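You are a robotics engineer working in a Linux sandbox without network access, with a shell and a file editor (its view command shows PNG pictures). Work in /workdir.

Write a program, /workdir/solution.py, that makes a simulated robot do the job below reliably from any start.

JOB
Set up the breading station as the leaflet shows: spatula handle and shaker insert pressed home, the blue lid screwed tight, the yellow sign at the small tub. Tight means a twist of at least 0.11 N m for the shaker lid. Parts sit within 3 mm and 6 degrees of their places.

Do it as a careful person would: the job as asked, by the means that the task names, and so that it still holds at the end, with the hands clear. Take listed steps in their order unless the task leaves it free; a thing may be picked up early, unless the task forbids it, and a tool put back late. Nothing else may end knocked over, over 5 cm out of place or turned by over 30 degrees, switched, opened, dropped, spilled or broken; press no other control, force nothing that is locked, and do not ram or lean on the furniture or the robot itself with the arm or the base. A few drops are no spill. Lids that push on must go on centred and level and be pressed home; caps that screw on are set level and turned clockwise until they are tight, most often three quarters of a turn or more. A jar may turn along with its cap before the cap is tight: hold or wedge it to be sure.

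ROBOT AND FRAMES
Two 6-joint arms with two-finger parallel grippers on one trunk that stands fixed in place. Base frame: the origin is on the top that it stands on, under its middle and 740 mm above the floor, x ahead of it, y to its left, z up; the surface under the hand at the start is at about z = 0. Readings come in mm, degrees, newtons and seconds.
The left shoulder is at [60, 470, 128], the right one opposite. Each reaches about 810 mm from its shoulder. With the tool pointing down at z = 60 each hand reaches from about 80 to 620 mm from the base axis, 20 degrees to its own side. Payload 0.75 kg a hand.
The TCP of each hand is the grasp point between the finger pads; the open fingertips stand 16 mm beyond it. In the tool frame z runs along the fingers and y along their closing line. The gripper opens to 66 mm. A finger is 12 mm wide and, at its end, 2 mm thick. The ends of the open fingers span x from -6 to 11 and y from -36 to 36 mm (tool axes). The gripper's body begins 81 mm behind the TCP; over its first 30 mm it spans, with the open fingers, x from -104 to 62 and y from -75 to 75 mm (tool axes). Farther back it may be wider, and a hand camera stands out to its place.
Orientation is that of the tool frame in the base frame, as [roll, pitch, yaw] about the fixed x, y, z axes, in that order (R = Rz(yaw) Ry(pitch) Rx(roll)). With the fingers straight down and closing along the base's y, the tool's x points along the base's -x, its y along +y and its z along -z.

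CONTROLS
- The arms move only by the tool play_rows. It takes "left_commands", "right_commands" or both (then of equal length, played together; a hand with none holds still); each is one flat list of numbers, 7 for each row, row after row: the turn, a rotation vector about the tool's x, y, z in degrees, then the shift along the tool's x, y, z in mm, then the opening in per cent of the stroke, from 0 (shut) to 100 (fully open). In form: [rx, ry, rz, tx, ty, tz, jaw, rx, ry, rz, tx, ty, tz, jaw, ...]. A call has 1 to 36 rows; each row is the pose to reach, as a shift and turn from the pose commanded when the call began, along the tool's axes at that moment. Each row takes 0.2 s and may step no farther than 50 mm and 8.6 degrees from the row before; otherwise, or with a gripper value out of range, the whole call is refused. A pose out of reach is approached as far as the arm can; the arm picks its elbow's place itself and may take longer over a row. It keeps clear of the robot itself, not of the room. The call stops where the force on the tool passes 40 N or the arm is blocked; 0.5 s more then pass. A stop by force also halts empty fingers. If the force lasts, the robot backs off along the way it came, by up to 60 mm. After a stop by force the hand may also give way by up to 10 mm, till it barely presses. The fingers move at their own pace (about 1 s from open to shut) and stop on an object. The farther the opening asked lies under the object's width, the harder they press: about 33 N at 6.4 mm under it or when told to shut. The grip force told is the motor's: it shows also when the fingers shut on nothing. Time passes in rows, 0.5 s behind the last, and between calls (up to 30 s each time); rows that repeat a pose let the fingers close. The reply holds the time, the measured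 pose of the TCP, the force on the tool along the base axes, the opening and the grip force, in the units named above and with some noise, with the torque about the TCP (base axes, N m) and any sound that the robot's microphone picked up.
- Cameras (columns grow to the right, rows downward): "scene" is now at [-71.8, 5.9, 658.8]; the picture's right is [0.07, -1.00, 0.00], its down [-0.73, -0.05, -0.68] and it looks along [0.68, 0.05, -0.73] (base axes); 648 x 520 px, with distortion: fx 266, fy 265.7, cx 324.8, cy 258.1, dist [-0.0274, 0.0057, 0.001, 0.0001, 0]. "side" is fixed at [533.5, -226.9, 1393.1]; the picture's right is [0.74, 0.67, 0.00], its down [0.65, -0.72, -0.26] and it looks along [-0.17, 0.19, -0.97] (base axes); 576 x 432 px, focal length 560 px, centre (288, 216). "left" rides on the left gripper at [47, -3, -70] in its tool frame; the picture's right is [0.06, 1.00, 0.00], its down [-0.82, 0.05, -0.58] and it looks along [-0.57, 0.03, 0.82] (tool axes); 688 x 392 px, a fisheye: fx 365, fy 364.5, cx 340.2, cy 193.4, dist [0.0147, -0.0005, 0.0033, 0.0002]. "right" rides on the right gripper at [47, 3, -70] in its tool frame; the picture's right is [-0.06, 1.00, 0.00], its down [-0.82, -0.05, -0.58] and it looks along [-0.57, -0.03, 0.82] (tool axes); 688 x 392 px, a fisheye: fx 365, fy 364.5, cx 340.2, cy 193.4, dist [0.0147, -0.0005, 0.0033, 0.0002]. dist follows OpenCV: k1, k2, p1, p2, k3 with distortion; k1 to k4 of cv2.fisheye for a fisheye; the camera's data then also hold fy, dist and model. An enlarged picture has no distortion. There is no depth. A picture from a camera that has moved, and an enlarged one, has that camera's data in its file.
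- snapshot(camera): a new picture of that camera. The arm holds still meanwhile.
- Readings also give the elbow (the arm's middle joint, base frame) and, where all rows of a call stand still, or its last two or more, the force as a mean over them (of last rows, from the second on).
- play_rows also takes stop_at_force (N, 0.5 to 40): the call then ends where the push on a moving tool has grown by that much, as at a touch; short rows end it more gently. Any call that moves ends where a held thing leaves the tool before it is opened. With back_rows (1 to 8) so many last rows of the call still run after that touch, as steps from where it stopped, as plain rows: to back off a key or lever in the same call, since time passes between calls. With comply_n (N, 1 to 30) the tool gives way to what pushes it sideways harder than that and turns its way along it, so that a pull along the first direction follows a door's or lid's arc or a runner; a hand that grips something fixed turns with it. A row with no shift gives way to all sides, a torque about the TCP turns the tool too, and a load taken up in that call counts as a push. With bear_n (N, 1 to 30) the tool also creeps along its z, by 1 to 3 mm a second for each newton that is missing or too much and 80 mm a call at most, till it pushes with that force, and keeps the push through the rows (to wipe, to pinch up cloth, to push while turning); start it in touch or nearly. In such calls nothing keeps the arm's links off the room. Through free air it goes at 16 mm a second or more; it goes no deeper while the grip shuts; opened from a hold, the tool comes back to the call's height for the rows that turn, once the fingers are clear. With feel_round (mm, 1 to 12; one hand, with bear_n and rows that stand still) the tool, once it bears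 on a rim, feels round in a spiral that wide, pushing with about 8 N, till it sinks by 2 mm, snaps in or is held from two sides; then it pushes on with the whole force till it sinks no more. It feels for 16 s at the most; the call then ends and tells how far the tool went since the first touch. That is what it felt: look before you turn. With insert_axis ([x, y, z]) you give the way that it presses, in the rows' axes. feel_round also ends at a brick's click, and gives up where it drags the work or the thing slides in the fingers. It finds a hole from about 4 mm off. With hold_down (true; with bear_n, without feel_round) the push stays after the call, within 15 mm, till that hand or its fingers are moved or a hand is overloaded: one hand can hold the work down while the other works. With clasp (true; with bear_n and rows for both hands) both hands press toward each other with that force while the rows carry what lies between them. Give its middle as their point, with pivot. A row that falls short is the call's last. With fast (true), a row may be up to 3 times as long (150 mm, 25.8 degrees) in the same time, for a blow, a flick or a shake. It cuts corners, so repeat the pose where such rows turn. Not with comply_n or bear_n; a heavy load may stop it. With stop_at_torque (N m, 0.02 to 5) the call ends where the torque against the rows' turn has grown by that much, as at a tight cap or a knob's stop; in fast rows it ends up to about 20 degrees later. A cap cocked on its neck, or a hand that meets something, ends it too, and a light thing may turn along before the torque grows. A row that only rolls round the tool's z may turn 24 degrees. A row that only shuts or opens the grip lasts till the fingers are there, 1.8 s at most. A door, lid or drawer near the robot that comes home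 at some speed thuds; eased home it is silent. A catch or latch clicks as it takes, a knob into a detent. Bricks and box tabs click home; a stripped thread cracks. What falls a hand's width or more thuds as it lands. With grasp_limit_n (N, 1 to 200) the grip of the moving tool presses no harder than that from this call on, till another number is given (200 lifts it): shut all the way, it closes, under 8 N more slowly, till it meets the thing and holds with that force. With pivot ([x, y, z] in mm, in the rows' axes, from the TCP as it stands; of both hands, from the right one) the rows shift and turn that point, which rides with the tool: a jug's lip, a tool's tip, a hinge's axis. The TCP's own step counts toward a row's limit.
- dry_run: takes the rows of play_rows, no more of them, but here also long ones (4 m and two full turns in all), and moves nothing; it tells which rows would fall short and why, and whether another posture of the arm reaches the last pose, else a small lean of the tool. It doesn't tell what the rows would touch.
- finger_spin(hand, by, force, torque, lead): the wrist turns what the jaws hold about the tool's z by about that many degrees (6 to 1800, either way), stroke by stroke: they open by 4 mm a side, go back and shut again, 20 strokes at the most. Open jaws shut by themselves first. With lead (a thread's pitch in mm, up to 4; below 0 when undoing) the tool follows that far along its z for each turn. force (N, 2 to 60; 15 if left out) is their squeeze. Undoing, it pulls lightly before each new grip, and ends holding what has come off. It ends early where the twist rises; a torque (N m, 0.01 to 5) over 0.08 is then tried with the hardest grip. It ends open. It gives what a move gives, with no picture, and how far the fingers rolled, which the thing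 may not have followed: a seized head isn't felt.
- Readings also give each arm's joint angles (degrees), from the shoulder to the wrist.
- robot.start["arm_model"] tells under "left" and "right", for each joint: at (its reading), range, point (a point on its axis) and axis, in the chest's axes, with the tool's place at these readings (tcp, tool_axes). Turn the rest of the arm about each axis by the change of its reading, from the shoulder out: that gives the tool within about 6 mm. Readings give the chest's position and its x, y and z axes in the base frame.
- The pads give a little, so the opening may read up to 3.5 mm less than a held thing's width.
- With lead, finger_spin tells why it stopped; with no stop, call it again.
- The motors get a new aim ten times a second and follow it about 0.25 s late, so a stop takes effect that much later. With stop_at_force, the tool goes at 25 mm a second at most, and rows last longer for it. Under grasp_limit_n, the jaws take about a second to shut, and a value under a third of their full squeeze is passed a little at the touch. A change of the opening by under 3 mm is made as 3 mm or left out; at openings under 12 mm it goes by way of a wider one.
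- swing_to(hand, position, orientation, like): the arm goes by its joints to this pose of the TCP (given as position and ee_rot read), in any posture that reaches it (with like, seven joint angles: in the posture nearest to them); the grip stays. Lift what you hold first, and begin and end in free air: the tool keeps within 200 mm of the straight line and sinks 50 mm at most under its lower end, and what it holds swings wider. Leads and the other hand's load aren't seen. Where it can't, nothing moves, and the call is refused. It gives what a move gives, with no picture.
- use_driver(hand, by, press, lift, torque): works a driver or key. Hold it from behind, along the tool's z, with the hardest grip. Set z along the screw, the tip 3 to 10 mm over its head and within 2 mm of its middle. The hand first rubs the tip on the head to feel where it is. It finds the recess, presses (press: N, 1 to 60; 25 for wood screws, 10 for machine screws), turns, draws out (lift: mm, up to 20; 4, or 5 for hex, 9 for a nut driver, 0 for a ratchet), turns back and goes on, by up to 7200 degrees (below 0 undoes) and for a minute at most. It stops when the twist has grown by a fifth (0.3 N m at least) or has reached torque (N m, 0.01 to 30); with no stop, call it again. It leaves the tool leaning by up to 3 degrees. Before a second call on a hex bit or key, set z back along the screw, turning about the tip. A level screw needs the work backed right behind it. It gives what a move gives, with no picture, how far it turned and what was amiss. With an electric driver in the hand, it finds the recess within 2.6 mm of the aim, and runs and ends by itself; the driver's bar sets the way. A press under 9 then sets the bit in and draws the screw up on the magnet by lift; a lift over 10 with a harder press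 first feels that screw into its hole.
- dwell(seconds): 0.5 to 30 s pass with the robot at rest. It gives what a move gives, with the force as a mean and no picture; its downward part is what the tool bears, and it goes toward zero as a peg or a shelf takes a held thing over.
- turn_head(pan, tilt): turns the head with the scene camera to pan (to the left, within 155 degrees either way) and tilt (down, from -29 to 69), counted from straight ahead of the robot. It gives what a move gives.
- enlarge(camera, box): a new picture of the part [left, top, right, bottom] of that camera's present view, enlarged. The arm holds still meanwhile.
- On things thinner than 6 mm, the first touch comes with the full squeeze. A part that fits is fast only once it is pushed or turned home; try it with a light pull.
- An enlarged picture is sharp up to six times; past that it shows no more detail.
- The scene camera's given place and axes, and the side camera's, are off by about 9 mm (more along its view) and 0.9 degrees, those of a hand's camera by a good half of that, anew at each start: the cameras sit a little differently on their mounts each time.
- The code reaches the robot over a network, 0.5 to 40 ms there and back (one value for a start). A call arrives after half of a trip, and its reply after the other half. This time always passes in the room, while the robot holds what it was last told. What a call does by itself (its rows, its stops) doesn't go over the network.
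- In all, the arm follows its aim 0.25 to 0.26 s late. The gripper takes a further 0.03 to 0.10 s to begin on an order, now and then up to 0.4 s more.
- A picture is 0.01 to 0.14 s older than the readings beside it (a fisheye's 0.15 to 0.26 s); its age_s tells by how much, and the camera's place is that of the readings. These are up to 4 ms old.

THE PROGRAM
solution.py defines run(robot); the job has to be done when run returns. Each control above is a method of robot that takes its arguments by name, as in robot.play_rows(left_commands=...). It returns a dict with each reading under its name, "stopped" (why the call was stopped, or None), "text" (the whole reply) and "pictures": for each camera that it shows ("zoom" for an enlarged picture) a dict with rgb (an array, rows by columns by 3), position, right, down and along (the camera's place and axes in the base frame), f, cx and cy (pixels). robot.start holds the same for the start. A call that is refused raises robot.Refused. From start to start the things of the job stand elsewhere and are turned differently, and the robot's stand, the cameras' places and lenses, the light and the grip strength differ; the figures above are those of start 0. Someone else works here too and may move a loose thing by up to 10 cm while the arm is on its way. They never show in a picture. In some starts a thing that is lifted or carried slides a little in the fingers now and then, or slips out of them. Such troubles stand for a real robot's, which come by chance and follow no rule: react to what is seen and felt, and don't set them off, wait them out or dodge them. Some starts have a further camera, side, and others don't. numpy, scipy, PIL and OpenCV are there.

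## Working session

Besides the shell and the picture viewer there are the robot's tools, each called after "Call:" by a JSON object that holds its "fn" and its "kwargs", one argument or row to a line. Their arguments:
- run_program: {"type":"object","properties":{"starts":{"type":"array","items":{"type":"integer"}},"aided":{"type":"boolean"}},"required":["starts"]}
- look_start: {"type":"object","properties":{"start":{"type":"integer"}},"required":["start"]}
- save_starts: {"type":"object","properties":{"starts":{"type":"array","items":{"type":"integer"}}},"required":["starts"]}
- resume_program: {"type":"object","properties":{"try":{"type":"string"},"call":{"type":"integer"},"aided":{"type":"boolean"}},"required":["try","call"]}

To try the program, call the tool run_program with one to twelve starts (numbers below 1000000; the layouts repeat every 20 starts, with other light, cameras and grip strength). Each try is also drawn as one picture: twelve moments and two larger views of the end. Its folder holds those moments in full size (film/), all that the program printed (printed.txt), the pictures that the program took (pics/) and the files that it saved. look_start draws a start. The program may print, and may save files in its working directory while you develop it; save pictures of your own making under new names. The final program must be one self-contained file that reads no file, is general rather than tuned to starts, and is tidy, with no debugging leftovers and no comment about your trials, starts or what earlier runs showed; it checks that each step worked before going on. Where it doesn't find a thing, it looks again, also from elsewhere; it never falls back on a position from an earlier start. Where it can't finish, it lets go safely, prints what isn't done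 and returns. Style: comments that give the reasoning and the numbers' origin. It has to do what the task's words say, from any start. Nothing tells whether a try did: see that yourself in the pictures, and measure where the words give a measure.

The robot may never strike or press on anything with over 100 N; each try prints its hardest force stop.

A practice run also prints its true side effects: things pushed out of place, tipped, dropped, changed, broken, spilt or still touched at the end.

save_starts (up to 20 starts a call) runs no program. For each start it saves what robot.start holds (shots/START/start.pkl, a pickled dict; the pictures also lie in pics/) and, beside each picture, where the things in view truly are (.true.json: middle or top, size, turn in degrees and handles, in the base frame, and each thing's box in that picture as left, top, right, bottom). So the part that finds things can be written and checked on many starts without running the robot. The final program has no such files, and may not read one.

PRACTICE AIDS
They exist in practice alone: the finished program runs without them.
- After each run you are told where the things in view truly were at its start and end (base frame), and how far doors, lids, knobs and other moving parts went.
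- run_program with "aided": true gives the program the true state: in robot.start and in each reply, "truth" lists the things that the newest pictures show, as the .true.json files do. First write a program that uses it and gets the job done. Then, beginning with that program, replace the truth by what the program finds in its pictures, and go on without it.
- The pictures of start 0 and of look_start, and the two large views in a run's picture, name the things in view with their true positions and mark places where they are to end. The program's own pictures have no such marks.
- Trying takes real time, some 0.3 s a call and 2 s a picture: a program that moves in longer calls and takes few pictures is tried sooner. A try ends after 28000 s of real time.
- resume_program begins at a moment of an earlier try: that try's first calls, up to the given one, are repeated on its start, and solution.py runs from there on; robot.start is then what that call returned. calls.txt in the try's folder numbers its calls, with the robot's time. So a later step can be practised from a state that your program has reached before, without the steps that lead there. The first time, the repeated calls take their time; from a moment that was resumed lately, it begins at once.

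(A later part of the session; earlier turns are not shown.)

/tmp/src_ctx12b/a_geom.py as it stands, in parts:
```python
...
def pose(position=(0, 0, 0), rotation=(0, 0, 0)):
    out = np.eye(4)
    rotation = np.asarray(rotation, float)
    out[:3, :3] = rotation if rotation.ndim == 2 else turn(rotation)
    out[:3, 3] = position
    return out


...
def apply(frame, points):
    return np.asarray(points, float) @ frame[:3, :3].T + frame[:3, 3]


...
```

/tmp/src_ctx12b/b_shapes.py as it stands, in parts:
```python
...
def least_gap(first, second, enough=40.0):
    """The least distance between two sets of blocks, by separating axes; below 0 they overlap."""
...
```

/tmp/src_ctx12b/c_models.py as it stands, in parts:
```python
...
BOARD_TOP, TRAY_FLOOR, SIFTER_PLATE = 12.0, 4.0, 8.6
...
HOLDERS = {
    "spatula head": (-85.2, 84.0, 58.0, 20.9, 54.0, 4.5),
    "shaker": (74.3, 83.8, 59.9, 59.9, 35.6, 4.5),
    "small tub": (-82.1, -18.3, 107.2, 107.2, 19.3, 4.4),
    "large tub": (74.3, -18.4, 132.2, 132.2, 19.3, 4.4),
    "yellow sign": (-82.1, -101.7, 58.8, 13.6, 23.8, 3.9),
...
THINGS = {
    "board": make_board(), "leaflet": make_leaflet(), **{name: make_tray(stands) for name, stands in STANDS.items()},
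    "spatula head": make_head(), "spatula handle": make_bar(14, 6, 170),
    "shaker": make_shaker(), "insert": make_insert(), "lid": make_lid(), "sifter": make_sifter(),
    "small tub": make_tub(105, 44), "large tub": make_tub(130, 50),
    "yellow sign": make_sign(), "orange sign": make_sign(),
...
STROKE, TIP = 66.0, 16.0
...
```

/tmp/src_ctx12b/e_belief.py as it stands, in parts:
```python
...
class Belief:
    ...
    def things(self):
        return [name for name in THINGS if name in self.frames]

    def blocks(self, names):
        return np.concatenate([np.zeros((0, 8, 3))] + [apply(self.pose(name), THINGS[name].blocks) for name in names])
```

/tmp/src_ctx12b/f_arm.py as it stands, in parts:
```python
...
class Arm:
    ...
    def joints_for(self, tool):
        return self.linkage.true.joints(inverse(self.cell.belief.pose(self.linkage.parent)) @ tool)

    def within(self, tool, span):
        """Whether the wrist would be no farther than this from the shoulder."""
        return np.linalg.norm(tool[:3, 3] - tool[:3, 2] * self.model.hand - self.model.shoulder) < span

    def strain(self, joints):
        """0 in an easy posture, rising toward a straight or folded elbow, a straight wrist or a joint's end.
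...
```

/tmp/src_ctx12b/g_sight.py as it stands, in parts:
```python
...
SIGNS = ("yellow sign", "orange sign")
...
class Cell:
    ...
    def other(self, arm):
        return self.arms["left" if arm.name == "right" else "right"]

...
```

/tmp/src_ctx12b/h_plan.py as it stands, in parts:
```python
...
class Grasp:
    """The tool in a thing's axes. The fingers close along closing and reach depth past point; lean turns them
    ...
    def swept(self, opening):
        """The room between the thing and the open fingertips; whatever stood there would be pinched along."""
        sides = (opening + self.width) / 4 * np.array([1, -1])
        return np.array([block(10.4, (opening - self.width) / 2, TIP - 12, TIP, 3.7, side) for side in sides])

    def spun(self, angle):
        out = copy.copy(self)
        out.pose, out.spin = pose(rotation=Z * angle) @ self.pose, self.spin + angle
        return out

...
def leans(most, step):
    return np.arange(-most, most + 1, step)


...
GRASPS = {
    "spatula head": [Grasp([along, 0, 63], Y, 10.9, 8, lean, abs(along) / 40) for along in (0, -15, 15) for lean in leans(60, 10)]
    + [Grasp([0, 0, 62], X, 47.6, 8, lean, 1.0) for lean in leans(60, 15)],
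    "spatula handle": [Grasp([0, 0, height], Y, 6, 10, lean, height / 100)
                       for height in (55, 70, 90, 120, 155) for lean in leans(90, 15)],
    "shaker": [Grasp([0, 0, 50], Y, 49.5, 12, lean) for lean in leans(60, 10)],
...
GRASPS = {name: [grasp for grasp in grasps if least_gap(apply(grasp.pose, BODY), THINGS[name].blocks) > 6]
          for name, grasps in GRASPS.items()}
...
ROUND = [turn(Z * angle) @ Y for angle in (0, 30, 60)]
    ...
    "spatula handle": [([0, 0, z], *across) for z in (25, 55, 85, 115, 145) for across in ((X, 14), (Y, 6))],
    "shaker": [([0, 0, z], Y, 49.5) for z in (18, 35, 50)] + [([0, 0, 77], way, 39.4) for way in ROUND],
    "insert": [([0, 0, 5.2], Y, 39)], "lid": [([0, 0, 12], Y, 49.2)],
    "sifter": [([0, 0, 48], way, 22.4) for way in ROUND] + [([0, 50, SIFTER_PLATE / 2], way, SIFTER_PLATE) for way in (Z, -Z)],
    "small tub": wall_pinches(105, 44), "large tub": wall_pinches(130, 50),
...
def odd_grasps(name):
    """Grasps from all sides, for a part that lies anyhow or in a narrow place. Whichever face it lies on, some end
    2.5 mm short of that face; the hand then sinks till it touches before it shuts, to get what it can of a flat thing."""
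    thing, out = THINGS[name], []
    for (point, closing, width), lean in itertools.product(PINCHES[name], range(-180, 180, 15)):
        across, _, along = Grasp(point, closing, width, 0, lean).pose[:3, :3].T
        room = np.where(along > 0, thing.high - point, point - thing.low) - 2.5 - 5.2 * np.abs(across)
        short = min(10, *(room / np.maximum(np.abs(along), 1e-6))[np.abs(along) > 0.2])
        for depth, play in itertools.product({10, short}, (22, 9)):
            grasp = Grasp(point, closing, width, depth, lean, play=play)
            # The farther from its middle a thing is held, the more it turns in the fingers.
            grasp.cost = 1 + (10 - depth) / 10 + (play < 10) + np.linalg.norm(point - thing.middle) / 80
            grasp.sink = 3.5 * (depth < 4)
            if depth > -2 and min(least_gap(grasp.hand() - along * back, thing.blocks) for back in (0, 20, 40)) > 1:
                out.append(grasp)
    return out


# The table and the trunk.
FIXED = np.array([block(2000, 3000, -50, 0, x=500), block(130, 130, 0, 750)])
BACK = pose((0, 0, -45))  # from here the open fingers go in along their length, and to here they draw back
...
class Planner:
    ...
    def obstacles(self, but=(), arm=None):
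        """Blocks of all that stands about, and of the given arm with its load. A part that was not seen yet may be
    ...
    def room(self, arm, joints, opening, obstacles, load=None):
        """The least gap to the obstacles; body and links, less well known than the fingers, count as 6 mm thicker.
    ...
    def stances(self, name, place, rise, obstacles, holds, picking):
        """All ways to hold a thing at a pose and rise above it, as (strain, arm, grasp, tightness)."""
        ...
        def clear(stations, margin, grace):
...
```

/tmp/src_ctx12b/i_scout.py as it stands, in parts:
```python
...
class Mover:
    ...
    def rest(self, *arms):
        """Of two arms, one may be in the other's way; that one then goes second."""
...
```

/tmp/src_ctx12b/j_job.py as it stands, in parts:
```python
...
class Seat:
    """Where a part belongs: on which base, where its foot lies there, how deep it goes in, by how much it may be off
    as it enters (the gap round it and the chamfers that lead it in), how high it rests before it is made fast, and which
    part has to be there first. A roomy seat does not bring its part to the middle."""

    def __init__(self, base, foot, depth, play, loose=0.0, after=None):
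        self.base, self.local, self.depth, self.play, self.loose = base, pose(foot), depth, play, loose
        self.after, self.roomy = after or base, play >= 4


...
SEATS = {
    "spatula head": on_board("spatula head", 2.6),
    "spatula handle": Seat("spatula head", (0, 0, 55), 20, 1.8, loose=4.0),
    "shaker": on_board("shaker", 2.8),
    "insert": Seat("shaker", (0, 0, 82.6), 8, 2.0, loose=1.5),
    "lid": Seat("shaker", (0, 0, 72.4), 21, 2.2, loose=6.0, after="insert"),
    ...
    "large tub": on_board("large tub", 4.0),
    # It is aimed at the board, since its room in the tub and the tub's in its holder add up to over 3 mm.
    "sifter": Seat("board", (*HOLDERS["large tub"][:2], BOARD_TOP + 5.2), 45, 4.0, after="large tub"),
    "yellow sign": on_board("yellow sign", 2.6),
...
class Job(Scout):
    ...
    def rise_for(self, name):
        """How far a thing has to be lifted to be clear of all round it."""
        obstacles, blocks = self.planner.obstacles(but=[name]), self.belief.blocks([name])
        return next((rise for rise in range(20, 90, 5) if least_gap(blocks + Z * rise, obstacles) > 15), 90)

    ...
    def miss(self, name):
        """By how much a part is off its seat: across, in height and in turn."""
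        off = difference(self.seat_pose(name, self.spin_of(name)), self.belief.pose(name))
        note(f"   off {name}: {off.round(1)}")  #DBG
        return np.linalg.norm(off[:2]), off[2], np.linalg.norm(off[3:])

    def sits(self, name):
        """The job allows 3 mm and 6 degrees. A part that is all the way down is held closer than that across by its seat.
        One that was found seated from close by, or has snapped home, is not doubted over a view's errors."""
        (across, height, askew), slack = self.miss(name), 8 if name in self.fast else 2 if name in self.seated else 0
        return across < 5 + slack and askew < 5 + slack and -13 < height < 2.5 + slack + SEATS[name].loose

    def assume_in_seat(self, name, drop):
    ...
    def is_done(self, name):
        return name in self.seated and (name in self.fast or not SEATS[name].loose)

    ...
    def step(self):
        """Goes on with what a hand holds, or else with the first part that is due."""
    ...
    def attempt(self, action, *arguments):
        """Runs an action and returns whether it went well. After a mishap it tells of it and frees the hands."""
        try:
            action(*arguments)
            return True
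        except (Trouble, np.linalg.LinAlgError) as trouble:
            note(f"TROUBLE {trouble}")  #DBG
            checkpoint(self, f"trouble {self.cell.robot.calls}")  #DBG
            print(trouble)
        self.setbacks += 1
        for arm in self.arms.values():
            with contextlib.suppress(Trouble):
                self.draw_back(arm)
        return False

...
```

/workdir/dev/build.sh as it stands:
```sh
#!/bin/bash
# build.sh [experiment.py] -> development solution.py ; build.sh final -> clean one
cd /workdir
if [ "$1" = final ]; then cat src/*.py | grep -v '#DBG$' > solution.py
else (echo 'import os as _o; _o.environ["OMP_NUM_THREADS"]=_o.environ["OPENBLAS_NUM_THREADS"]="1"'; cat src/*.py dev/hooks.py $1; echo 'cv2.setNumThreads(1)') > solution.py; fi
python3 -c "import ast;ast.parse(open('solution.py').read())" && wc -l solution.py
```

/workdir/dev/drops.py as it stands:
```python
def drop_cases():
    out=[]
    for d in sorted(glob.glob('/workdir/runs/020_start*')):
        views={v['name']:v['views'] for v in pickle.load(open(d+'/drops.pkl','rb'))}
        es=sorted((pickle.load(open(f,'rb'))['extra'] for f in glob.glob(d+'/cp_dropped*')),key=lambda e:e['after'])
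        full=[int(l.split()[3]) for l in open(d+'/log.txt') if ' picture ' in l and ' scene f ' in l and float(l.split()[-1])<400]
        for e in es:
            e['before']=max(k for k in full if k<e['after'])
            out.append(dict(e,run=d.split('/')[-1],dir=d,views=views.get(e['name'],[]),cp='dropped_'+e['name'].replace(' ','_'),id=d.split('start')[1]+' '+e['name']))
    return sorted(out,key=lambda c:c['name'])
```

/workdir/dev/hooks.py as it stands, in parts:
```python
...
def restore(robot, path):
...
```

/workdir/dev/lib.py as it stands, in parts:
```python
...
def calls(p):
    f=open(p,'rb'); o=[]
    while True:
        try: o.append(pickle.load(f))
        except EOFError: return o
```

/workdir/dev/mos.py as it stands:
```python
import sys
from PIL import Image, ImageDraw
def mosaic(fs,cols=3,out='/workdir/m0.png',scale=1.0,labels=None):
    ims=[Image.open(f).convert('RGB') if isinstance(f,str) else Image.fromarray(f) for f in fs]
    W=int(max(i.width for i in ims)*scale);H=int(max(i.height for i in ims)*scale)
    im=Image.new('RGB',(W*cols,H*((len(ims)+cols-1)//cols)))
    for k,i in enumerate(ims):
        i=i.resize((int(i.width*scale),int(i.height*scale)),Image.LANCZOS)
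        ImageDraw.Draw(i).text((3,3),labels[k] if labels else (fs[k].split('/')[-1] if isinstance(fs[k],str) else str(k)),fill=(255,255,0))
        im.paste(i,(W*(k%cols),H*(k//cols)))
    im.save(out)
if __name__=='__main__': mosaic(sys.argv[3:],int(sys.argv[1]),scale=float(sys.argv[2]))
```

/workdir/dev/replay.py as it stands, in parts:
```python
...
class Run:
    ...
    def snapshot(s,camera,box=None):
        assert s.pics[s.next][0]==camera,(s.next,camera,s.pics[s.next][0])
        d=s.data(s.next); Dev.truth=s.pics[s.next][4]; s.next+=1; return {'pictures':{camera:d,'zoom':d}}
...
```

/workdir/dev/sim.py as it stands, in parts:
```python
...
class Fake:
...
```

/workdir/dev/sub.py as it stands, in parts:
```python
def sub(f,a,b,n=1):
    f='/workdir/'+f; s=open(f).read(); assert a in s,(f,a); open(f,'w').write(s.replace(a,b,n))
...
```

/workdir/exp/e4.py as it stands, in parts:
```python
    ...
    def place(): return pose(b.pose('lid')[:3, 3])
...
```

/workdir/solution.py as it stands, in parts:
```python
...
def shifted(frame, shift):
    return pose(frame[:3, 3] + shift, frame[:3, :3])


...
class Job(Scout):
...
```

```bash
cd /workdir && python3 - <<'E'
exec(open('dev/sub.py').read())
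f='src/j_job.py'
sub(f,'''    part has to be there first. A roomy seat does not bring its part to the middle."""

    def __init__(self, base, foot, depth, play, loose=0.0, after=None):
        self.base, self.local, self.depth, self.play, self.loose = base, pose(foot), depth, play, loose
        self.after, self.roomy = after or base, play >= 4
''','''    part has to be there first. A roomy seat does not bring its part to the middle. The job allows 3 mm; most seats hold
    a part that is all the way down closer than that, so the limit to how far aside it may be seen only tells in from out."""

    def __init__(self, base, foot, depth, play, loose=0.0, after=None, limit=5.0):
        self.base, self.local, self.depth, self.play, self.loose = base, pose(foot), depth, play, loose
        self.after, self.roomy, self.limit = after or base, play >= 4, limit
''')
sub(f,'''    # It is aimed at the board, since its room in the tub and the tub's in its holder add up to over 3 mm.
    "sifter": Seat("board", (*HOLDERS["large tub"][:2], BOARD_TOP + 5.2), 45, 4.0, after="large tub"),''','''    # Its room in the tub and the tub's in its holder add up to over 3 mm, so it is aimed at the board and checked closely.
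    "sifter": Seat("board", (*HOLDERS["large tub"][:2], BOARD_TOP + 5.2), 45, 4.0, after="large tub", limit=2.6),''')
sub(f,'''        """The job allows 3 mm and 6 degrees. A part that is all the way down is held closer than that across by its seat.
        One that was found seated from close by, or has snapped home, is not doubted over a view's errors."""
        (across, height, askew), slack = self.miss(name), 8 if name in self.fast else 2 if name in self.seated else 0
        return across < 5 + slack and askew < 5 + slack and -13 < height < 2.5 + slack + SEATS[name].loose
''','''        """Whether a part is down in its seat and square to it within the 6 degrees allowed. One that was found seated
        from close by, or has snapped home, is not doubted over a view's errors."""
        seat, slack = SEATS[name], 8 if name in self.fast else 2 if name in self.seated else 0
        across, height, askew = self.miss(name)
        return across < seat.limit + slack and askew < 5 + slack and -13 < height < 2.5 + slack + seat.loose
''')
sub(f,'''        """Runs an action and returns whether it went well. After a mishap it tells of it and frees the hands."""
        try:
            action(*arguments)
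            return True
        except (Trouble, np.linalg.LinAlgError) as trouble:
''','''        """Runs an action and returns whether it went well. After a mishap it tells of it and frees the hands.
        A fit that breaks down on a picture that shows too little is a mishap like any other."""
        try:
            action(*arguments)
            return True
        except (Trouble, ValueError, LookupError, cv2.error) as trouble:
''')
E
cat dev/hooks.py | grep -n -A32 "def restore"; cat exp/e7.py; ls exp; ls runs/029_start7012 | grep cp_ | grep -i sift; ls runs/029_start7017 | grep cp_ | grep -i sift
```

```text
77:def restore(robot, path):
78-    state = _pickle.load(open(path, 'rb'))
79-    first = _pickle.load(open('/workdir/shots/0/start.pkl', 'rb'))
80-    now = robot.start; robot.start = first; job = Job(robot); robot.start = now; b = job.belief
81-    b.slots, b.covariance = state['slots'], state['cov']
82-    for n, (p, l) in state['frames'].items(): b.frames[n] = Frame(p, l)
83-    for n, v in state['lenses'].items(): vars(job.cell.lenses[n]).update(v)
84-    vars(job).update(state['job']); job.cell.doubtful = list(state['doubtful']); job.seated = set(job.seated) | {'board'}
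85-    if state.get('memory', [None])[0]:
86-        p = Picture.__new__(Picture); vars(p).update(state['memory'][0]); job.memory = p, state['memory'][1]
87-    for n, (a, l, t, m, g) in state['arms'].items():
88-        arm = job.arms[n]; vars(arm).update(a); vars(arm.linkage).update(l); vars(arm.linkage.true).update(t); vars(arm.model).update(m)
89-        if g: arm.grasp = copy.copy(GRASPS['lid'][0]); vars(arm.grasp).update(g)
90-    Dev.count, Dev.truth = state['count'], state['truth']
91-    return job, state['extra']
92-_run = run
93-def run(robot):
94-    import traceback
95-    try:
96-        experiment(Logged(robot))
97-    except Exception:
98-        note(traceback.format_exc()); print(traceback.format_exc()[-600:])
99-    flush_picture(); print('cpu', round(_time.process_time() - Dev.t0), 'pictures', Dev.count)
100-def experiment(robot):
101-    _run(robot)
102-    if 'truth' in robot.start: robot.snapshot(camera='scene')
103-Dev.drops = {}
104-_follow = Arm.follow
105-def _dropping(self, stations, step=40.0, touching=False, **o):
106-    "practice only: lets the load go at a share of its way"
107-    if step == 30.0 and Dev.drops.get(self.load):
108-        name = self.load; f = Dev.drops[name].pop(0)
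109-        if f is None: return _follow(self, stations, step, touching, **o)
_step = Job.step
def _capped(self):
    if Dev.now > 2800 or _time.process_time() - Dev.t0 > 900:
        note("NOTE dev time cap"); self.idle = True; return
    _step(self)
Job.step = _capped
def experiment(robot):
    rng = np.random.default_rng(int(abs(robot.start['left_position'][0] * 10 + robot.start['right_force'][0] * 1000 + robot.start['pictures']['scene']['f'] * 100)))
    for name in SEATS: Dev.drops[name] = [rng.uniform(0.1, 1.0)] if rng.uniform() < 0.4 else []
    _run(robot)
    if 'truth' in robot.start: robot.snapshot(camera='scene')
e1.py
e2.py
e3.py
e4.py
e5.py
e6.py
e7.py
e8.py
e9.py
cp_before_sifter_0.pkl
cp_lined_up_sifter.pkl
cp_before_sifter_0.pkl
cp_lined_up_sifter.pkl
```

```bash
cd /workdir && grep -i "checkpoint\|CP " runs/029_start7012/log.txt | grep -i sift; grep -i "checkpoint\|CP " runs/029_start7017/log.txt | grep -i sift; cat exp/e8.py; grep -n -A14 "def checkpoint" dev/hooks.py | cut -c1-200
```

```text
 749.6 186.7 === CHECKPOINT before sifter 0 call 486
 776.2 191.9 === CHECKPOINT lined up sifter call 504
 681.2 154.3 === CHECKPOINT before sifter 0 call 436
 722.5 173.3 === CHECKPOINT lined up sifter call 455
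def experiment(robot):
    job = Job(robot); job.clear_view(); job.prepare(); job.attempt(job.step)
    f = job.belief.frames['spatula handle']; f.local = THINGS['spatula handle'].upside_down(f.local)
    for _ in range(5):
        job.attempt(job.step)
        if job.is_done('spatula handle'): break
    print(job.seated, job.fast); robot.snapshot(camera='scene')
69:def checkpoint(job, label, **extra):
70-    b = job.belief
71-    state = dict(frames={n: (f.parent, f.local) for n, f in b.frames.items() if isinstance(f, Frame)}, slots=b.slots, cov=b.covariance, extra=extra, count=Dev.count, truth=Dev.truth,
72-                 lenses={n: vars(l) for n, l in job.cell.lenses.items()}, memory=(job.memory[0] and dict(vars(job.memory[0]), maps={}, slopes=None), job.memory[1]), job=_plain(job), doubtful=job.ce
73-                 arms={n: (_plain(a), _plain(a.linkage), _plain(a.linkage.true), _plain(a.model), _plain(a.grasp) if getattr(a, 'grasp', None) else None) for n, a in job.arms.items()})
74-    calls = job.cell.robot.calls
75-    _pickle.dump(state, open(f"cp_{label.replace(' ', '_')}.pkl", 'wb'))
76-    note(f"=== CHECKPOINT {label} call {calls}")
77-def restore(robot, path):
78-    state = _pickle.load(open(path, 'rb'))
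79-    first = _pickle.load(open('/workdir/shots/0/start.pkl', 'rb'))
80-    now = robot.start; robot.start = first; job = Job(robot); robot.start = now; b = job.belief
81-    b.slots, b.covariance = state['slots'], state['cov']
82-    for n, (p, l) in state['frames'].items(): b.frames[n] = Frame(p, l)
83-    for n, v in state['lenses'].items(): vars(job.cell.lenses[n]).update(v)
```

```bash
cd /workdir && (cat exp/e7.py; cat <<'E'
_tool_for = Job.tool_for
def _off(self, arm, spin, height):
    "practice only: the first placement of tub and sifter is aimed aside"
    tool = _tool_for(self, arm, spin, height)
    if arm.load == 'sifter' and not getattr(self, 'once', False): return shifted(tool, [2.4, 2.4, 0])
    if arm.load == 'large tub': return shifted(tool, [1.0, 1.0, 0])
    return tool
Job.tool_for = _off
_let_go = Job.let_go
def _lg(self, arm, opening):
    if 'sifter' in self.belief.frames and self.belief.frames['sifter'].parent == 'board' and 'large tub' in self.seated: self.once = True
    _let_go(self, arm, opening)
Job.let_go = _lg
E
) | sed 's/rng.uniform() < 0.4/rng.uniform() < 0.25/' > exp/e10.py && dev/build.sh exp/e10.py; rm -rf runs/00[1-4]_* 2>/dev/null; df -h /workdir | tail -1
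```

```text
2913 solution.py
/dev/vda        252G   25G   57G  30% /
```

Call:
{"fn": "run_program", "kwargs": {
  "starts": [9112,9117,9109,9104]
}}

```text
start 9112: the program ran to its end; ended at 1078 s after 685 calls; force stops 0; side effects: none; picture: runs/033_start9112/film.png
truly, at the start (base frame, mm): breading board middle [373.0, 117.0, 27.0], turned -90.0 degrees; small breading tub middle [250.0, 494.0, 26.0], turned -78.0 degrees; mayo sign middle [265.0, 375.0, 25.0], turned -78.0 degrees; large breading tub middle [414.0, 518.0, 29.0], turned -78.0 degrees; crumbs sign middle [343.0, 391.0, 25.0], turned -78.0 degrees; crumb sifter middle [438.0, -160.0, 33.0], turned -71.0 degrees; spatula head middle [374.0, -296.0, 42.0], turned -71.0 degrees; herb shaker middle [318.0, -181.0, 50.0], turned -71.0 degrees; spatula handle middle [492.0, -263.0, 89.0], turned -71.0 degrees; shaker insert middle [241.0, -213.0, 10.0], turned -71.0 degrees; shaker lid middle [280.0, -305.0, 17.0], turned -71.0 degrees; utensil tray middle [373.0, -231.0, 22.0], turned -71.0 degrees; breading station leaflet middle [623.0, 117.0, 133.0], turned -90.0 degrees; tub tray middle [347.0, 468.0, 7.0], turned -78.0 degrees
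truly, at the end (base frame, mm): breading board middle [373.0, 117.0, 27.0], turned -90.0 degrees; small breading tub middle [355.0, 198.0, 34.0], turned -90.0 degrees; mayo sign middle [272.0, 199.0, 33.0], turned -90.0 degrees; large breading tub middle [355.0, 44.0, 37.0], turned -90.0 degrees; crumbs sign middle [271.0, 42.0, 33.0], turned 90.0 degrees; crumb sifter middle [354.0, 43.0, 45.0], turned -90.0 degrees; spatula head middle [456.0, 202.0, 50.0], turned 90.0 degrees; herb shaker middle [517.0, -103.0, 34.0], turned -161.0 degrees; spatula handle middle [456.0, 202.0, 152.0], turned 91.0 degrees; shaker insert middle [239.0, -213.0, 10.0], turned -71.0 degrees; shaker lid middle [277.0, -305.0, 17.0], turned -71.0 degrees; tub tray middle [347.0, 469.0, 7.0], turned -78.0 degrees
the spatula head slipped out of the fingers
the shaker slipped out of the fingers
no hand can bring the shaker to its place
no hand can bring the shaker to its place
no hand can bring the shaker to its place
no hand can bring the shaker to its place
the fingers did not get the large tub
the sifter does not sit right
the yellow sign slipped out of the fingers
the orange sign slipped out of the fingers
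Not done: shaker, insert, lid
cpu 292 pictures 255

start 9117: the program ran to its end; ended at 1196 s after 785 calls; force stops 0; side effects: none; picture: runs/033_start9117/film.png
truly, at the start (base frame, mm): breading board middle [336.0, 67.0, 27.0], turned -179.0 degrees; small breading tub middle [286.0, 468.0, 26.0], turned -87.0 degrees; mayo sign middle [283.0, 347.0, 25.0], turned -87.0 degrees; large breading tub middle [451.0, 467.0, 29.0], turned -87.0 degrees; crumbs sign middle [363.0, 352.0, 25.0], turned -87.0 degrees; crumb sifter middle [434.0, -173.0, 33.0], turned -76.0 degrees; spatula head middle [357.0, -302.0, 42.0], turned -76.0 degrees; herb shaker middle [312.0, -182.0, 50.0], turned -76.0 degrees; spatula handle middle [477.0, -281.0, 89.0], turned -76.0 degrees; shaker insert middle [233.0, -206.0, 10.0], turned -76.0 degrees; shaker lid middle [262.0, -302.0, 17.0], turned -76.0 degrees; utensil tray middle [362.0, -237.0, 22.0], turned -76.0 degrees; breading station leaflet middle [623.0, 67.0, 133.0], turned -90.0 degrees; tub tray middle [378.0, 428.0, 7.0], turned -87.0 degrees
truly, at the end (base frame, mm): breading board middle [336.0, 67.0, 27.0], turned -179.0 degrees; small breading tub middle [419.0, 87.0, 34.0], turned -179.0 degrees; mayo sign middle [417.0, 170.0, 33.0], turned -179.0 degrees; large breading tub middle [263.0, 85.0, 37.0], turned -179.0 degrees; crumbs sign middle [260.0, 168.0, 33.0], turned -179.0 degrees; crumb sifter middle [262.0, 84.0, 45.0], turned -89.0 degrees; spatula head middle [423.0, -14.0, 50.0], turned -179.0 degrees; herb shaker middle [264.0, -17.0, 58.0], turned -179.0 degrees; spatula handle middle [423.0, -14.0, 152.0], turned -178.0 degrees; shaker insert middle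 [264.0, -17.0, 101.0], turned 122.0 degrees; shaker lid middle [264.0, -17.0, 97.0], turned 73.0 degrees; tub tray middle [378.0, 428.0, 7.0], turned -87.0 degrees
the lid is not where it was
the lid slipped out of the fingers
the sifter slipped out of the fingers
the sifter has slid in the fingers
the sifter does not sit right
the yellow sign slipped out of the fingers
the orange sign slipped out of the fingers
The station is set up.
cpu 249 pictures 283

start 9109: the program ran to its end; ended at 1063 s after 689 calls; force stops 0; side effects: none; picture: runs/033_start9109/film.png
truly, at the start (base frame, mm): breading board middle [373.0, -33.0, 27.0], turned -90.0 degrees; small breading tub middle [242.0, 335.0, 26.0], turned -74.0 degrees; mayo sign middle [264.0, 216.0, 25.0], turned -74.0 degrees; large breading tub middle [403.0, 369.0, 29.0], turned -74.0 degrees; crumbs sign middle [341.0, 238.0, 25.0], turned -74.0 degrees; crumb sifter middle [432.0, -290.0, 33.0], turned -83.0 degrees; spatula head middle [340.0, -409.0, 42.0], turned -83.0 degrees; herb shaker middle [310.0, -284.0, 50.0], turned -83.0 degrees; spatula handle middle [462.0, -402.0, 89.0], turned -83.0 degrees; shaker insert middle [228.0, -299.0, 10.0], turned -83.0 degrees; shaker lid middle [246.0, -398.0, 17.0], turned -83.0 degrees; utensil tray middle [353.0, -345.0, 22.0], turned -83.0 degrees; tub tray middle [340.0, 315.0, 7.0], turned -74.0 degrees; breading station leaflet middle [634.0, -24.0, 133.0], turned -90.0 degrees
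truly, at the end (base frame, mm): breading board middle [374.0, -32.0, 27.0], turned -90.0 degrees; small breading tub middle [356.0, 50.0, 34.0], turned -91.0 degrees; mayo sign middle [272.0, 52.0, 33.0], turned -91.0 degrees; large breading tub middle [355.0, -105.0, 37.0], turned -90.0 degrees; crumbs sign middle [297.0, -77.0, 47.0], turned -90.0 degrees; crumb sifter middle [354.0, -106.0, 45.0], turned -90.0 degrees; spatula head middle [458.0, 53.0, 50.0], turned -90.0 degrees; herb shaker middle [456.0, -106.0, 58.0], turned -90.0 degrees; spatula handle middle [458.0, 53.0, 152.0], turned -91.0 degrees; shaker insert middle [456.0, -106.0, 101.0], turned 104.0 degrees; shaker lid middle [456.0, -106.0, 97.0], turned -90.0 degrees; utensil tray middle [353.0, -345.0, 22.0], turned -83.0 degrees; tub tray middle [340.0, 315.0, 7.0], turned -75.0 degrees
the sifter does not sit right
the orange sign slipped out of the fingers
no hand can bring the orange sign to its place
no hand can bring the orange sign to its place
no hand can bring the orange sign to its place
no hand can bring the orange sign to its place
Not done: orange sign
cpu 238 pictures 248

start 9104: the program ran to its end; ended at 1148 s after 796 calls; force stops 0; side effects: none; picture: runs/033_start9104/film.png
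truly, at the start (base frame, mm): breading board middle [373.0, 67.0, 27.0], turned -90.0 degrees; small breading tub middle [305.0, 472.0, 26.0], turned -91.0 degrees; mayo sign middle [293.0, 352.0, 25.0], turned -91.0 degrees; large breading tub middle [470.0, 458.0, 29.0], turned -91.0 degrees; crumbs sign middle [373.0, 350.0, 25.0], turned -91.0 degrees; crumb sifter middle [435.0, -218.0, 33.0], turned -87.0 degrees; spatula head middle [336.0, -330.0, 42.0], turned -87.0 degrees; herb shaker middle [314.0, -204.0, 50.0], turned -87.0 degrees; spatula handle middle [458.0, -332.0, 89.0], turned -87.0 degrees; shaker insert middle [231.0, -214.0, 10.0], turned -87.0 degrees; shaker lid middle [243.0, -313.0, 17.0], turned -87.0 degrees; utensil tray middle [352.0, -267.0, 22.0], turned -87.0 degrees; breading station leaflet middle [623.0, 67.0, 133.0], turned -90.0 degrees; tub tray middle [394.0, 425.0, 7.0], turned -91.0 degrees
truly, at the end (base frame, mm): breading board middle [373.0, 67.0, 27.0], turned -90.0 degrees; small breading tub middle [355.0, 148.0, 34.0], turned -90.0 degrees; mayo sign middle [271.0, 150.0, 33.0], turned -90.0 degrees; large breading tub middle [355.0, -6.0, 37.0], turned -90.0 degrees; crumbs sign middle [272.0, -6.0, 33.0], turned -90.0 degrees; crumb sifter middle [355.0, -7.0, 45.0], turned -90.0 degrees; spatula head middle [457.0, 152.0, 50.0], turned -90.0 degrees; herb shaker middle [457.0, -7.0, 58.0], turned -90.0 degrees; spatula handle middle [457.0, 152.0, 152.0], turned -89.0 degrees; shaker insert middle [457.0, -7.0, 101.0], turned 14.0 degrees; shaker lid middle [457.0, -7.0, 97.0], turned -107.0 degrees; tub tray middle [393.0, 425.0, 7.0], turned -91.0 degrees
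the insert slipped out of the fingers
the sifter slipped out of the fingers
the sifter does not sit right
the yellow sign slipped out of the fingers
The station is set up.
cpu 233 pictures 276
```

```bash
cd /workdir && dev/build.sh final && cp solution.py dev/final_033.py; grep -E "NOTE|plan |TROUBLE|CHECKPOINT" runs/033_start9112/log.txt | grep -i -E "shaker" | cut -c1-160 | head -14; grep -E "NOTE|plan |TROUBLE|CHECKPOINT" runs/033_start9109/log.txt | grep -i -E "orange" | cut -c1-160 | head -12; ls runs/033_start9112/pics | tail -3; cat dev/rt.sh; ls dev; python3 - <<'E'
import glob,cv2,numpy as np
for r,pat in (('runs/033_start9112','shaker'),('runs/033_start9109','orange')):
    print(sorted(glob.glob(r+'/cp_*'+pat+'*')))
E
```

```text
2733 solution.py
 298.4  69.6 === CHECKPOINT before shaker 0 call 196
 298.4  69.8    plan shaker: odd False 47 picks 36 places, direct 1.0
 316.7  73.6 NOTE drop shaker 0.90 at [438  11  64]
 319.4  73.6 TROUBLE the shaker slipped out of the fingers
 340.3  85.4 NOTE found shaker q 0.92 at [ 513 -101   35] tilt 90 
 354.1  85.7 === CHECKPOINT before shaker 1 call 225
 354.1  86.5    plan shaker: odd True 32 picks 199 places, direct inf
 354.1  87.8    plan shaker: handover inf after 0
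 354.1  88.6    plan shaker: handover inf after 0
 354.1  88.6 TROUBLE no hand can bring the shaker to its place
 404.8 111.7 NOTE found shaker q 0.86 at [ 513 -102   35] tilt 90 
 418.7 111.9 === CHECKPOINT before shaker 5 call 252
 418.7 112.5    plan shaker: odd True 32 picks 199 places, direct inf
 418.7 113.7    plan shaker: handover inf after 0
 815.1 136.5 === CHECKPOINT before orange sign 0 call 595
 815.1 137.3    plan orange sign: odd False 130 picks 152 places, direct 3.6
 837.5 141.3 NOTE drop orange sign 0.92 at [ 269 -104   76]
 839.8 141.3 TROUBLE the orange sign slipped out of the fingers
 868.7 153.5 NOTE found orange sign q 0.99 at [292 -76  45] tilt 3 
 881.4 153.7 === CHECKPOINT before orange sign 1 call 625
 881.4 155.2    plan orange sign: odd False 143 picks 152 places, direct inf
 881.4 155.2    plan orange sign: handover inf after 0
 881.4 160.7    plan orange sign: odd True 605 picks 570 places, direct inf
 881.4 160.8    plan orange sign: handover inf after 0
 881.4 161.7    plan orange sign: handover inf after 0
 881.4 161.7 TROUBLE no hand can bring the orange sign to its place
732_zoom.png
733_scene.json
733_scene.png
cd /workdir; timeout 560 python3 dev/rescue_test.py insert large lid orange shaker > /tmp/r1.txt 2>&1 & timeout 560 python3 dev/rescue_test.py sifter small spatula yellow > /tmp/r2.txt 2>&1; wait; cat /tmp/r1.txt /tmp/r2.txt
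ba.py
ba_init.py
ba_show.py
bodies.pkl
build.sh
bundle.py
collect.py
collect2.py
collect3.py
collect4.py
crop.py
dim.json
drops.py
ends.py
err.pkl
err1.py
err2.py
err3.py
err4.py
err5.py
false_test.py
final_025.py
final_031.py
final_032.py
final_033.py
fing.py
found
hooks.py
ht.sh
hunt_test.py
lag.pkl
lay.py
lg.sh
lib.py
models_p.py
mos.py
rd.py
replay.py
rescue_test.py
rt.sh
sim.py
sub.py
sum.py
t1.py
t10.py
t11.py
t12.py
t13.py
t14.py
t2.py
t20.py
t21.py
t22.py
t23.py
t24.py
t25.py
t25b.py
t26.py
t3.py
t4.py
t5.py
t6.py
t7.py
t8.py
t9.py
['runs/033_start9112/cp_before_shaker_0.pkl', 'runs/033_start9112/cp_before_shaker_1.pkl', 'runs/033_start9112/cp_before_shaker_13.pkl', 'runs/033_start9112/cp_before_shaker_5.pkl', 'runs/033_start9112/cp_before_shaker_9.pkl']
['runs/033_start9109/cp_before_orange_sign_0.pkl', 'runs/033_start9109/cp_before_orange_sign_1.pkl', 'runs/033_start9109/cp_before_orange_sign_13.pkl', 'runs/033_start9109/cp_before_orange_sign_5.pkl', 'runs/033_start9109/cp_before_orange_sign_9.pkl']
```

```bash
cd /workdir && A=$(ls runs/033_start9112/pics/*zoom.png | tail -4); B=$(ls runs/033_start9109/pics/*zoom.png | tail -14); python3 - <<'E'
import glob,json,sys
sys.path.insert(0,'dev')
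for r,c in (('runs/033_start9112',225),('runs/033_start9109',625)):
    L=[l.split() for l in open(r+'/calls.txt')]
    fs=[f for f in sorted(glob.glob(r+'/pics/*.png')) if '/000_' not in f]
    pc=[l for l in L if l[3] in('snapshot','enlarge')]
    print(*[f for l,f in zip(pc,fs) if c-22<=int(l[0])<=c][-7:])
E
cat dev/rescue_test.py | head -40
```

```text
runs/033_start9112/pics/244_zoom.png runs/033_start9112/pics/245_zoom.png runs/033_start9112/pics/246_zoom.png runs/033_start9112/pics/247_scene.png runs/033_start9112/pics/248_zoom.png runs/033_start9112/pics/252_right.png runs/033_start9112/pics/255_right.png
runs/033_start9109/pics/658_zoom.png runs/033_start9109/pics/659_zoom.png runs/033_start9109/pics/660_zoom.png runs/033_start9109/pics/661_scene.png runs/033_start9109/pics/662_zoom.png runs/033_start9109/pics/665_right.png runs/033_start9109/pics/669_left.png
# kinematic dry run of the rescue of dropped parts
exec(open('/workdir/dev/sim.py').read().split("if __name__")[0]); exec(open('/workdir/dev/drops.py').read())
def scene(c,place,seed=0):
    s=int(c['id'].split()[0]); job=setup(s,seed); b=job.belief; name=c['name']
    for n in SEATS:
        if n==name: break
        b.put(n,Frame(SEATS[n].base,SEATS[n].local),np.eye(6)*.01); job.seated.add(n); job.fast.add(n)
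    b.put(name,Frame(None,place),np.eye(6)*.01)
    return job
if __name__=='__main__':
  for c in drop_cases():
    if len(sys.argv)>1 and not any(a in c['id'] for a in sys.argv[1:]): continue
    d=pickle.load(open(f"/workdir/dev/found/{c['id'].replace(' ','_')}.pkl",'rb')); name=c['name']
    if not d['ok']: continue
    st=pickle.load(open(f"{c['dir']}/cp_{c['cp']}.pkl",'rb')); job=scene(c,d['place']); b=job.belief
    # same ground as in the drop
    for n in FURNITURE: b.frames[n].local=st['frames'][n][1]
    b.hang(name,job.cell.support_at(d['place'][:3,3]))
    for n in PARTS:
        if n!=name and n!=SEATS[name].base and least_gap(b.blocks([name]),b.blocks([n]))<-3: b.frames[n].local=shifted(b.frames[n].local,-Z*900)
    t=time.process_time(); LOG.clear(); WORST.clear(); out=[]
    for k in range(4):
        try: job.step()
        except Trouble as e: out.append(f'[{e}]')
        if name in job.seated: break
    pl=[l.split(': ')[1].replace(' picks ','/').replace(' places, direct','').replace('odd True','O').replace('odd False','S').replace('handover','H').replace(' after ','@') for l in LOG if 'plan' in l]
    print('OK  ' if name in job.seated else 'FAIL',c['id'],f't{tilt_of(d["place"]):.0f} {time.process_time()-t:.0f}s',' | '.join(pl[:6]),*out[:2],WORST[:1] or '',flush=True)
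```

```bash
cd /workdir && A=runs/033_start9112/pics; B=runs/033_start9109/pics; python3 dev/mos.py 3 0.62 $A/248_zoom.png $A/252_right.png $A/255_right.png $B/662_zoom.png $B/665_right.png $B/669_left.png
```

```text
(no output)
```

View /workdir/m0.png

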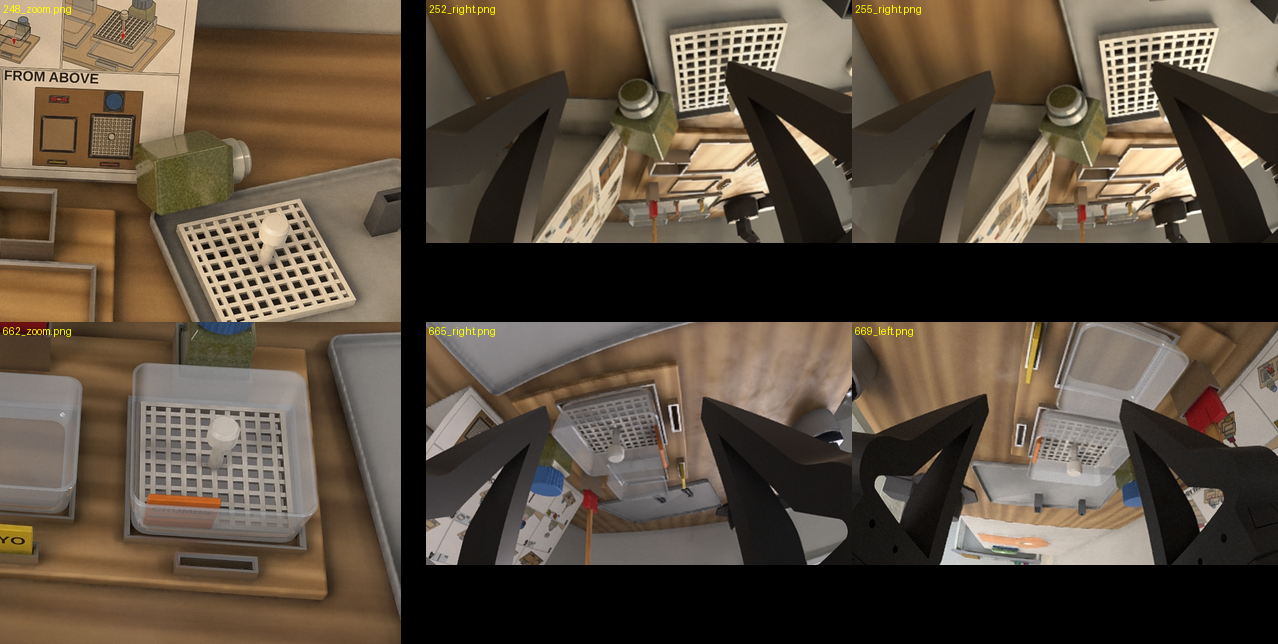

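```bash
cd /workdir && cat > dev/t27.py <<'E'
# why is there no grasp?
import sys
args=sys.argv[1:]; sys.argv=sys.argv[:1]
exec(open('/workdir/dev/sim.py').read().split("if __name__")[0])
def load(path):
    job,_=restore(Fake(pickle.load(open('/workdir/shots/0/start.pkl','rb'))),path); job.belief.assume=lambda *a:None; return job
CASES={'shaker':'/workdir/runs/033_start9112/cp_before_shaker_1.pkl','orange sign':'/workdir/runs/033_start9109/cp_before_orange_sign_1.pkl'}
if __name__=='__main__':
  for name,path in CASES.items():
    job=load(path); P=job.planner; b=job.belief; place=b.pose(name); obs=P.obstacles(but=[name])
    holds=list(itertools.product(job.arms.values(),GRASPS[name]+odd_grasps(name)))
    picks=P.stances(name,place,job.rise_for(name),obs,holds,True); out=[]
    for c,arm,g,t in picks:
        tool=place@g.pose; ps=[arm.joints_for(x) for x in (tool,tool@BACK,shifted(tool,Z*job.rise_for(name)))]
        rooms=[P.room(arm,j,o,obs) for j,o in zip(ps,(g.opening,STROKE,g.opening))]
        sw=least_gap(apply(tool,g.swept(g.opening)),obs)
        f,body=arm.blocks(ps[0],g.opening)
        who=min([n for n in b.things() if n!=name],key=lambda n:min(least_gap(f,b.blocks([n])),least_gap(body,b.blocks([n]),46)-6))
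        out.append((min(rooms),np.round(rooms,1),round(sw,1),arm.name,g.width,g.opening,apply(g.pose,g.pad).round(),round(c,1),who))
    print(name,len(picks),'rise',job.rise_for(name))
    for o in sorted(out,key=lambda o:-o[0])[:8]: print('  ',*o[1:])
E
python3 dev/t27.py
```

```text
shaker 32 rise 20
   [-13.4   6.1   2.5] -3.8 right 49.5 66.0 [-0.  0. 18.] 0.8 utensil tray
   [-13.4   6.1   2.5] -2.1 right 49.5 58.5 [-0.  0. 18.] 1.3 utensil tray
   [-13.4   6.2  -2.9] -4.1 right 49.5 66.0 [ 0.  0. 18.] 0.7 utensil tray
   [-13.4   6.2  -2.9] -2.4 right 49.5 58.5 [ 0.  0. 18.] 1.2 utensil tray
   [-15.5   5.4   0.5] -3.4 right 49.5 66.0 [-0.  0. 35.] 0.6 utensil tray
   [-15.5   5.4   0.5] -1.7 right 49.5 58.5 [-0.  0. 35.] 1.1 utensil tray
   [-16.4   3.6  -4. ] -3.0 right 49.5 66.0 [-0.  0. 50.] 0.5 sifter
   [-16.4   3.6  -4. ] -1.3 right 49.5 58.5 [-0.  0. 50.] 1.0 sifter
orange sign 605 rise 55
   [ 8.9 19.6 40. ] -2.8 right 5 27 [18.  0. 34.] 0.7 large tub
   [ 8.9 19.6 40. ] -2.8 right 5 27.0 [16.  0. 36.] 0.3 large tub
   [ 8.8 19.6 40. ] -2.8 right 5 27.0 [ 0.  0. 36.] 0.1 large tub
   [ 8.8 19.6 40. ] -2.8 right 5 27 [ 0.  0. 34.] 0.6 large tub
   [ 8.8 30.5 40. ] -2.9 right 5 27.0 [-16.   0.  36.] 0.4 large tub
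   [ 8.8 17.9 40. ] -2.9 right 5 27.0 [16.  0. 36.] 0.3 large tub
   [ 8.8 17.7 40. ] -2.9 right 5 27 [18.  0. 34.] 0.6 large tub
   [ 8.8 19.6 40. ] -2.8 right 5 27.0 [ 0.  0. 36.] 0.0 large tub
```

```bash
cd /workdir && cat > /tmp/q.py <<'E'
__name__='x'
exec(open('/workdir/dev/t27.py').read())
name='shaker'; job=load(CASES[name]); P=job.planner; b=job.belief; place=b.pose(name); obs=P.obstacles(but=[name])
print(place.round(2)); print(collections.Counter((g.width,*apply(g.pose,g.pad).round()) for g in odd_grasps(name)))
arm=job.arms['right']; out=[]
for base,angle in itertools.product([g for g in odd_grasps(name) if g.width<45],range(0,360,90)):
    g=base.spun(angle); tool=place@g.pose
    if tool[2,2]>0.2: continue
    j=arm.joints_for(tool)
    out.append((round(P.room(arm,j,g.opening,obs),1),arm.within(tool,600),round(arm.strain(j),1),tool[:3,2].round(2),tool[:3,1].round(2),g.opening))
for o in sorted(out,key=lambda o:-o[0])[:10]: print(*o)
name='orange sign'; job=load(CASES[name]); print(apply(job.belief.pose(name),THINGS[name].corners).round(1)[4:], job.belief.pose('large tub')[:3,3])
E
python3 /tmp/q.py
```

```text
[[ -0.43   0.83   0.35 497.09]
 [ -0.16   0.31  -0.94 -58.82]
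 [ -0.89  -0.46  -0.    35.05]
 [  0.     0.     0.     1.  ]]
Counter({(49.5, np.float64(0.0), np.float64(0.0), np.float64(35.0)): 48, (49.5, np.float64(0.0), np.float64(0.0), np.float64(50.0)): 48, (49.5, np.float64(0.0), np.float64(0.0), np.float64(18.0)): 42, (39.4, np.float64(0.0), np.float64(0.0), np.float64(77.0)): 22})
6.9 False inf [-0.55  0.55 -0.63] [-0.83 -0.31  0.46] 61.4
3.3 False inf [-0.55  0.33 -0.77] [ 0.83  0.31 -0.46] 61.4
1.1 False inf [-0.55  0.33 -0.77] [-0.83 -0.31  0.46] 61.4
0.2 False inf [-0.55  0.55 -0.63] [ 0.83  0.31 -0.46] 61.4
-4.6 False inf [-0.43 -0.16 -0.89] [ 0.83  0.31 -0.46] 61.4
-5.5 False inf [-0.5   0.09 -0.86] [ 0.83  0.31 -0.46] 61.4
-5.9 False inf [-0.43 -0.16 -0.89] [-0.83 -0.31  0.46] 61.4
-6.3 False inf [-0.05 -0.77 -0.63] [-0.83 -0.31  0.46] 61.4
-8.9 False inf [-0.52  0.73 -0.44] [-0.83 -0.31  0.46] 61.4
-9.1 False inf [-0.32 -0.39 -0.86] [ 0.83  0.31 -0.46] 61.4
[[ 295.5 -100.9   66.3]
 [ 295.7  -50.9   66.1]
 [ 290.7  -50.9   66.4]
 [ 290.5 -100.9   66.6]] [ 352.55 -104.19   11.14]
```

```bash
cd /workdir && python3 - <<'E'
exec(open('dev/sub.py').read())
f='src/h_plan.py'
sub(f,'''    "shaker": [([0, 0, z], Y, 49.5) for z in (18, 35, 50)] + [([0, 0, 77], way, 39.4) for way in ROUND],
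''','''    "shaker": [([0, 0, z], Y, 49.5) for z in (18, 35, 50)]
    + [([0, 0, z], way, width) for z, width in ((77, 39.4), (87, 32)) for way in ROUND],
''')
sub(f,'''                out.append(grasp)
    return out
''','''                out.append(grasp)
    if name in SIGNS:
        # One that stands in a tub, hard by the wall, shows only 4 mm above the rim; to take it by that is the last resort.
        out += [Grasp([0, 0, z], Y, 5, 1.5, flip + lean, 8) for z, flip in ((40, 0), (2, 180)) for lean in leans(30, 15)]
    return out
''')
E
cat > /tmp/q2.py <<'E'
__name__='x'
exec(open('/workdir/dev/t27.py').read())
for name,path in CASES.items():
    job=load(path); LOG.clear(); out=[]
    for k in range(3):
        try: job.step()
        except Trouble as e: out.append(f'[{e}]')
        if name in job.seated: break
    print(name,name in job.seated,out,*[l for l in LOG if 'plan' in l],sep='\n  ')
E
python3 dev/t27.py; python3 /tmp/q2.py
```

```text
shaker 54 rise 20
   [ 8.7 28.5 16.7] 8.7 right 32 54 [ 0.  0. 87.] 1.5 utensil tray
   [ 8.7 38.1 28.6] 8.7 right 32 54 [ 0.  0. 87.] 1.2 utensil tray
   [ 8.4 23.1 11.2] 8.4 right 32 54 [ 0.  0. 87.] 1.6 utensil tray
   [ 8.3 38.6 21.5] 8.3 right 32 54 [ 0.  0. 87.] 1.1 utensil tray
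   [ 7.9 31.5 26.8] 7.9 right 32 54 [ 0.  0. 87.] 1.2 utensil tray
   [ 0.1 34.1 19.6] 9.3 right 32 54 [ 0.  0. 87.] 1.1 utensil tray
   [-2.6  7.1 16.6] -2.4 right 32 54 [ 0.  0. 87.] 1.4 utensil tray
   [-3.2  8.9 16.8] -2.7 right 32 54 [ 0.  0. 87.] 2.2 utensil tray
orange sign 617 rise 55
   [ 8.9 19.6 40. ] -2.8 right 5 27 [18.  0. 34.] 0.7 large tub
   [ 8.9 19.6 40. ] -2.8 right 5 27.0 [16.  0. 36.] 0.3 large tub
   [ 8.8 19.6 40. ] -2.8 right 5 27.0 [ 0.  0. 36.] 0.1 large tub
   [ 8.8 19.6 40. ] -2.8 right 5 27 [ 0.  0. 34.] 0.6 large tub
   [ 8.8 30.5 40. ] -2.9 right 5 27.0 [-16.   0.  36.] 0.4 large tub
   [ 8.8 17.9 40. ] -2.9 right 5 27.0 [16.  0. 36.] 0.3 large tub
   [ 8.8 17.7 40. ] -2.9 right 5 27 [18.  0. 34.] 0.6 large tub
   [ 8.8 19.6 40. ] -2.8 right 5 27.0 [ 0.  0. 36.] 0.0 large tub
shaker
  True
  []
     plan shaker: odd True 54 picks 316 places, direct 1.9
orange sign
  True
  []
     plan orange sign: odd False 143 picks 152 places, direct inf
     plan orange sign: handover inf after 0
     plan orange sign: odd True 617 picks 584 places, direct 8.0
     plan orange sign: handover inf after 0
```

```bash
cd /workdir && cat > exp/e11.py <<'E'
def experiment(robot):
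    shaker = robot.start['time'] < 600
    name, path = ('shaker', '/workdir/runs/033_start9112/cp_before_shaker_1.pkl') if shaker else ('orange sign', '/workdir/runs/033_start9109/cp_before_orange_sign_1.pkl')
    job, _ = restore(robot, path)
    for _ in range(6):
        job.attempt(job.step)
        if job.is_done(name): break
    job.rest(*job.arms.values()); print(name, job.is_done(name)); robot.snapshot(camera='scene')
E
dev/build.sh exp/e11.py
```

```text
2901 solution.py
```

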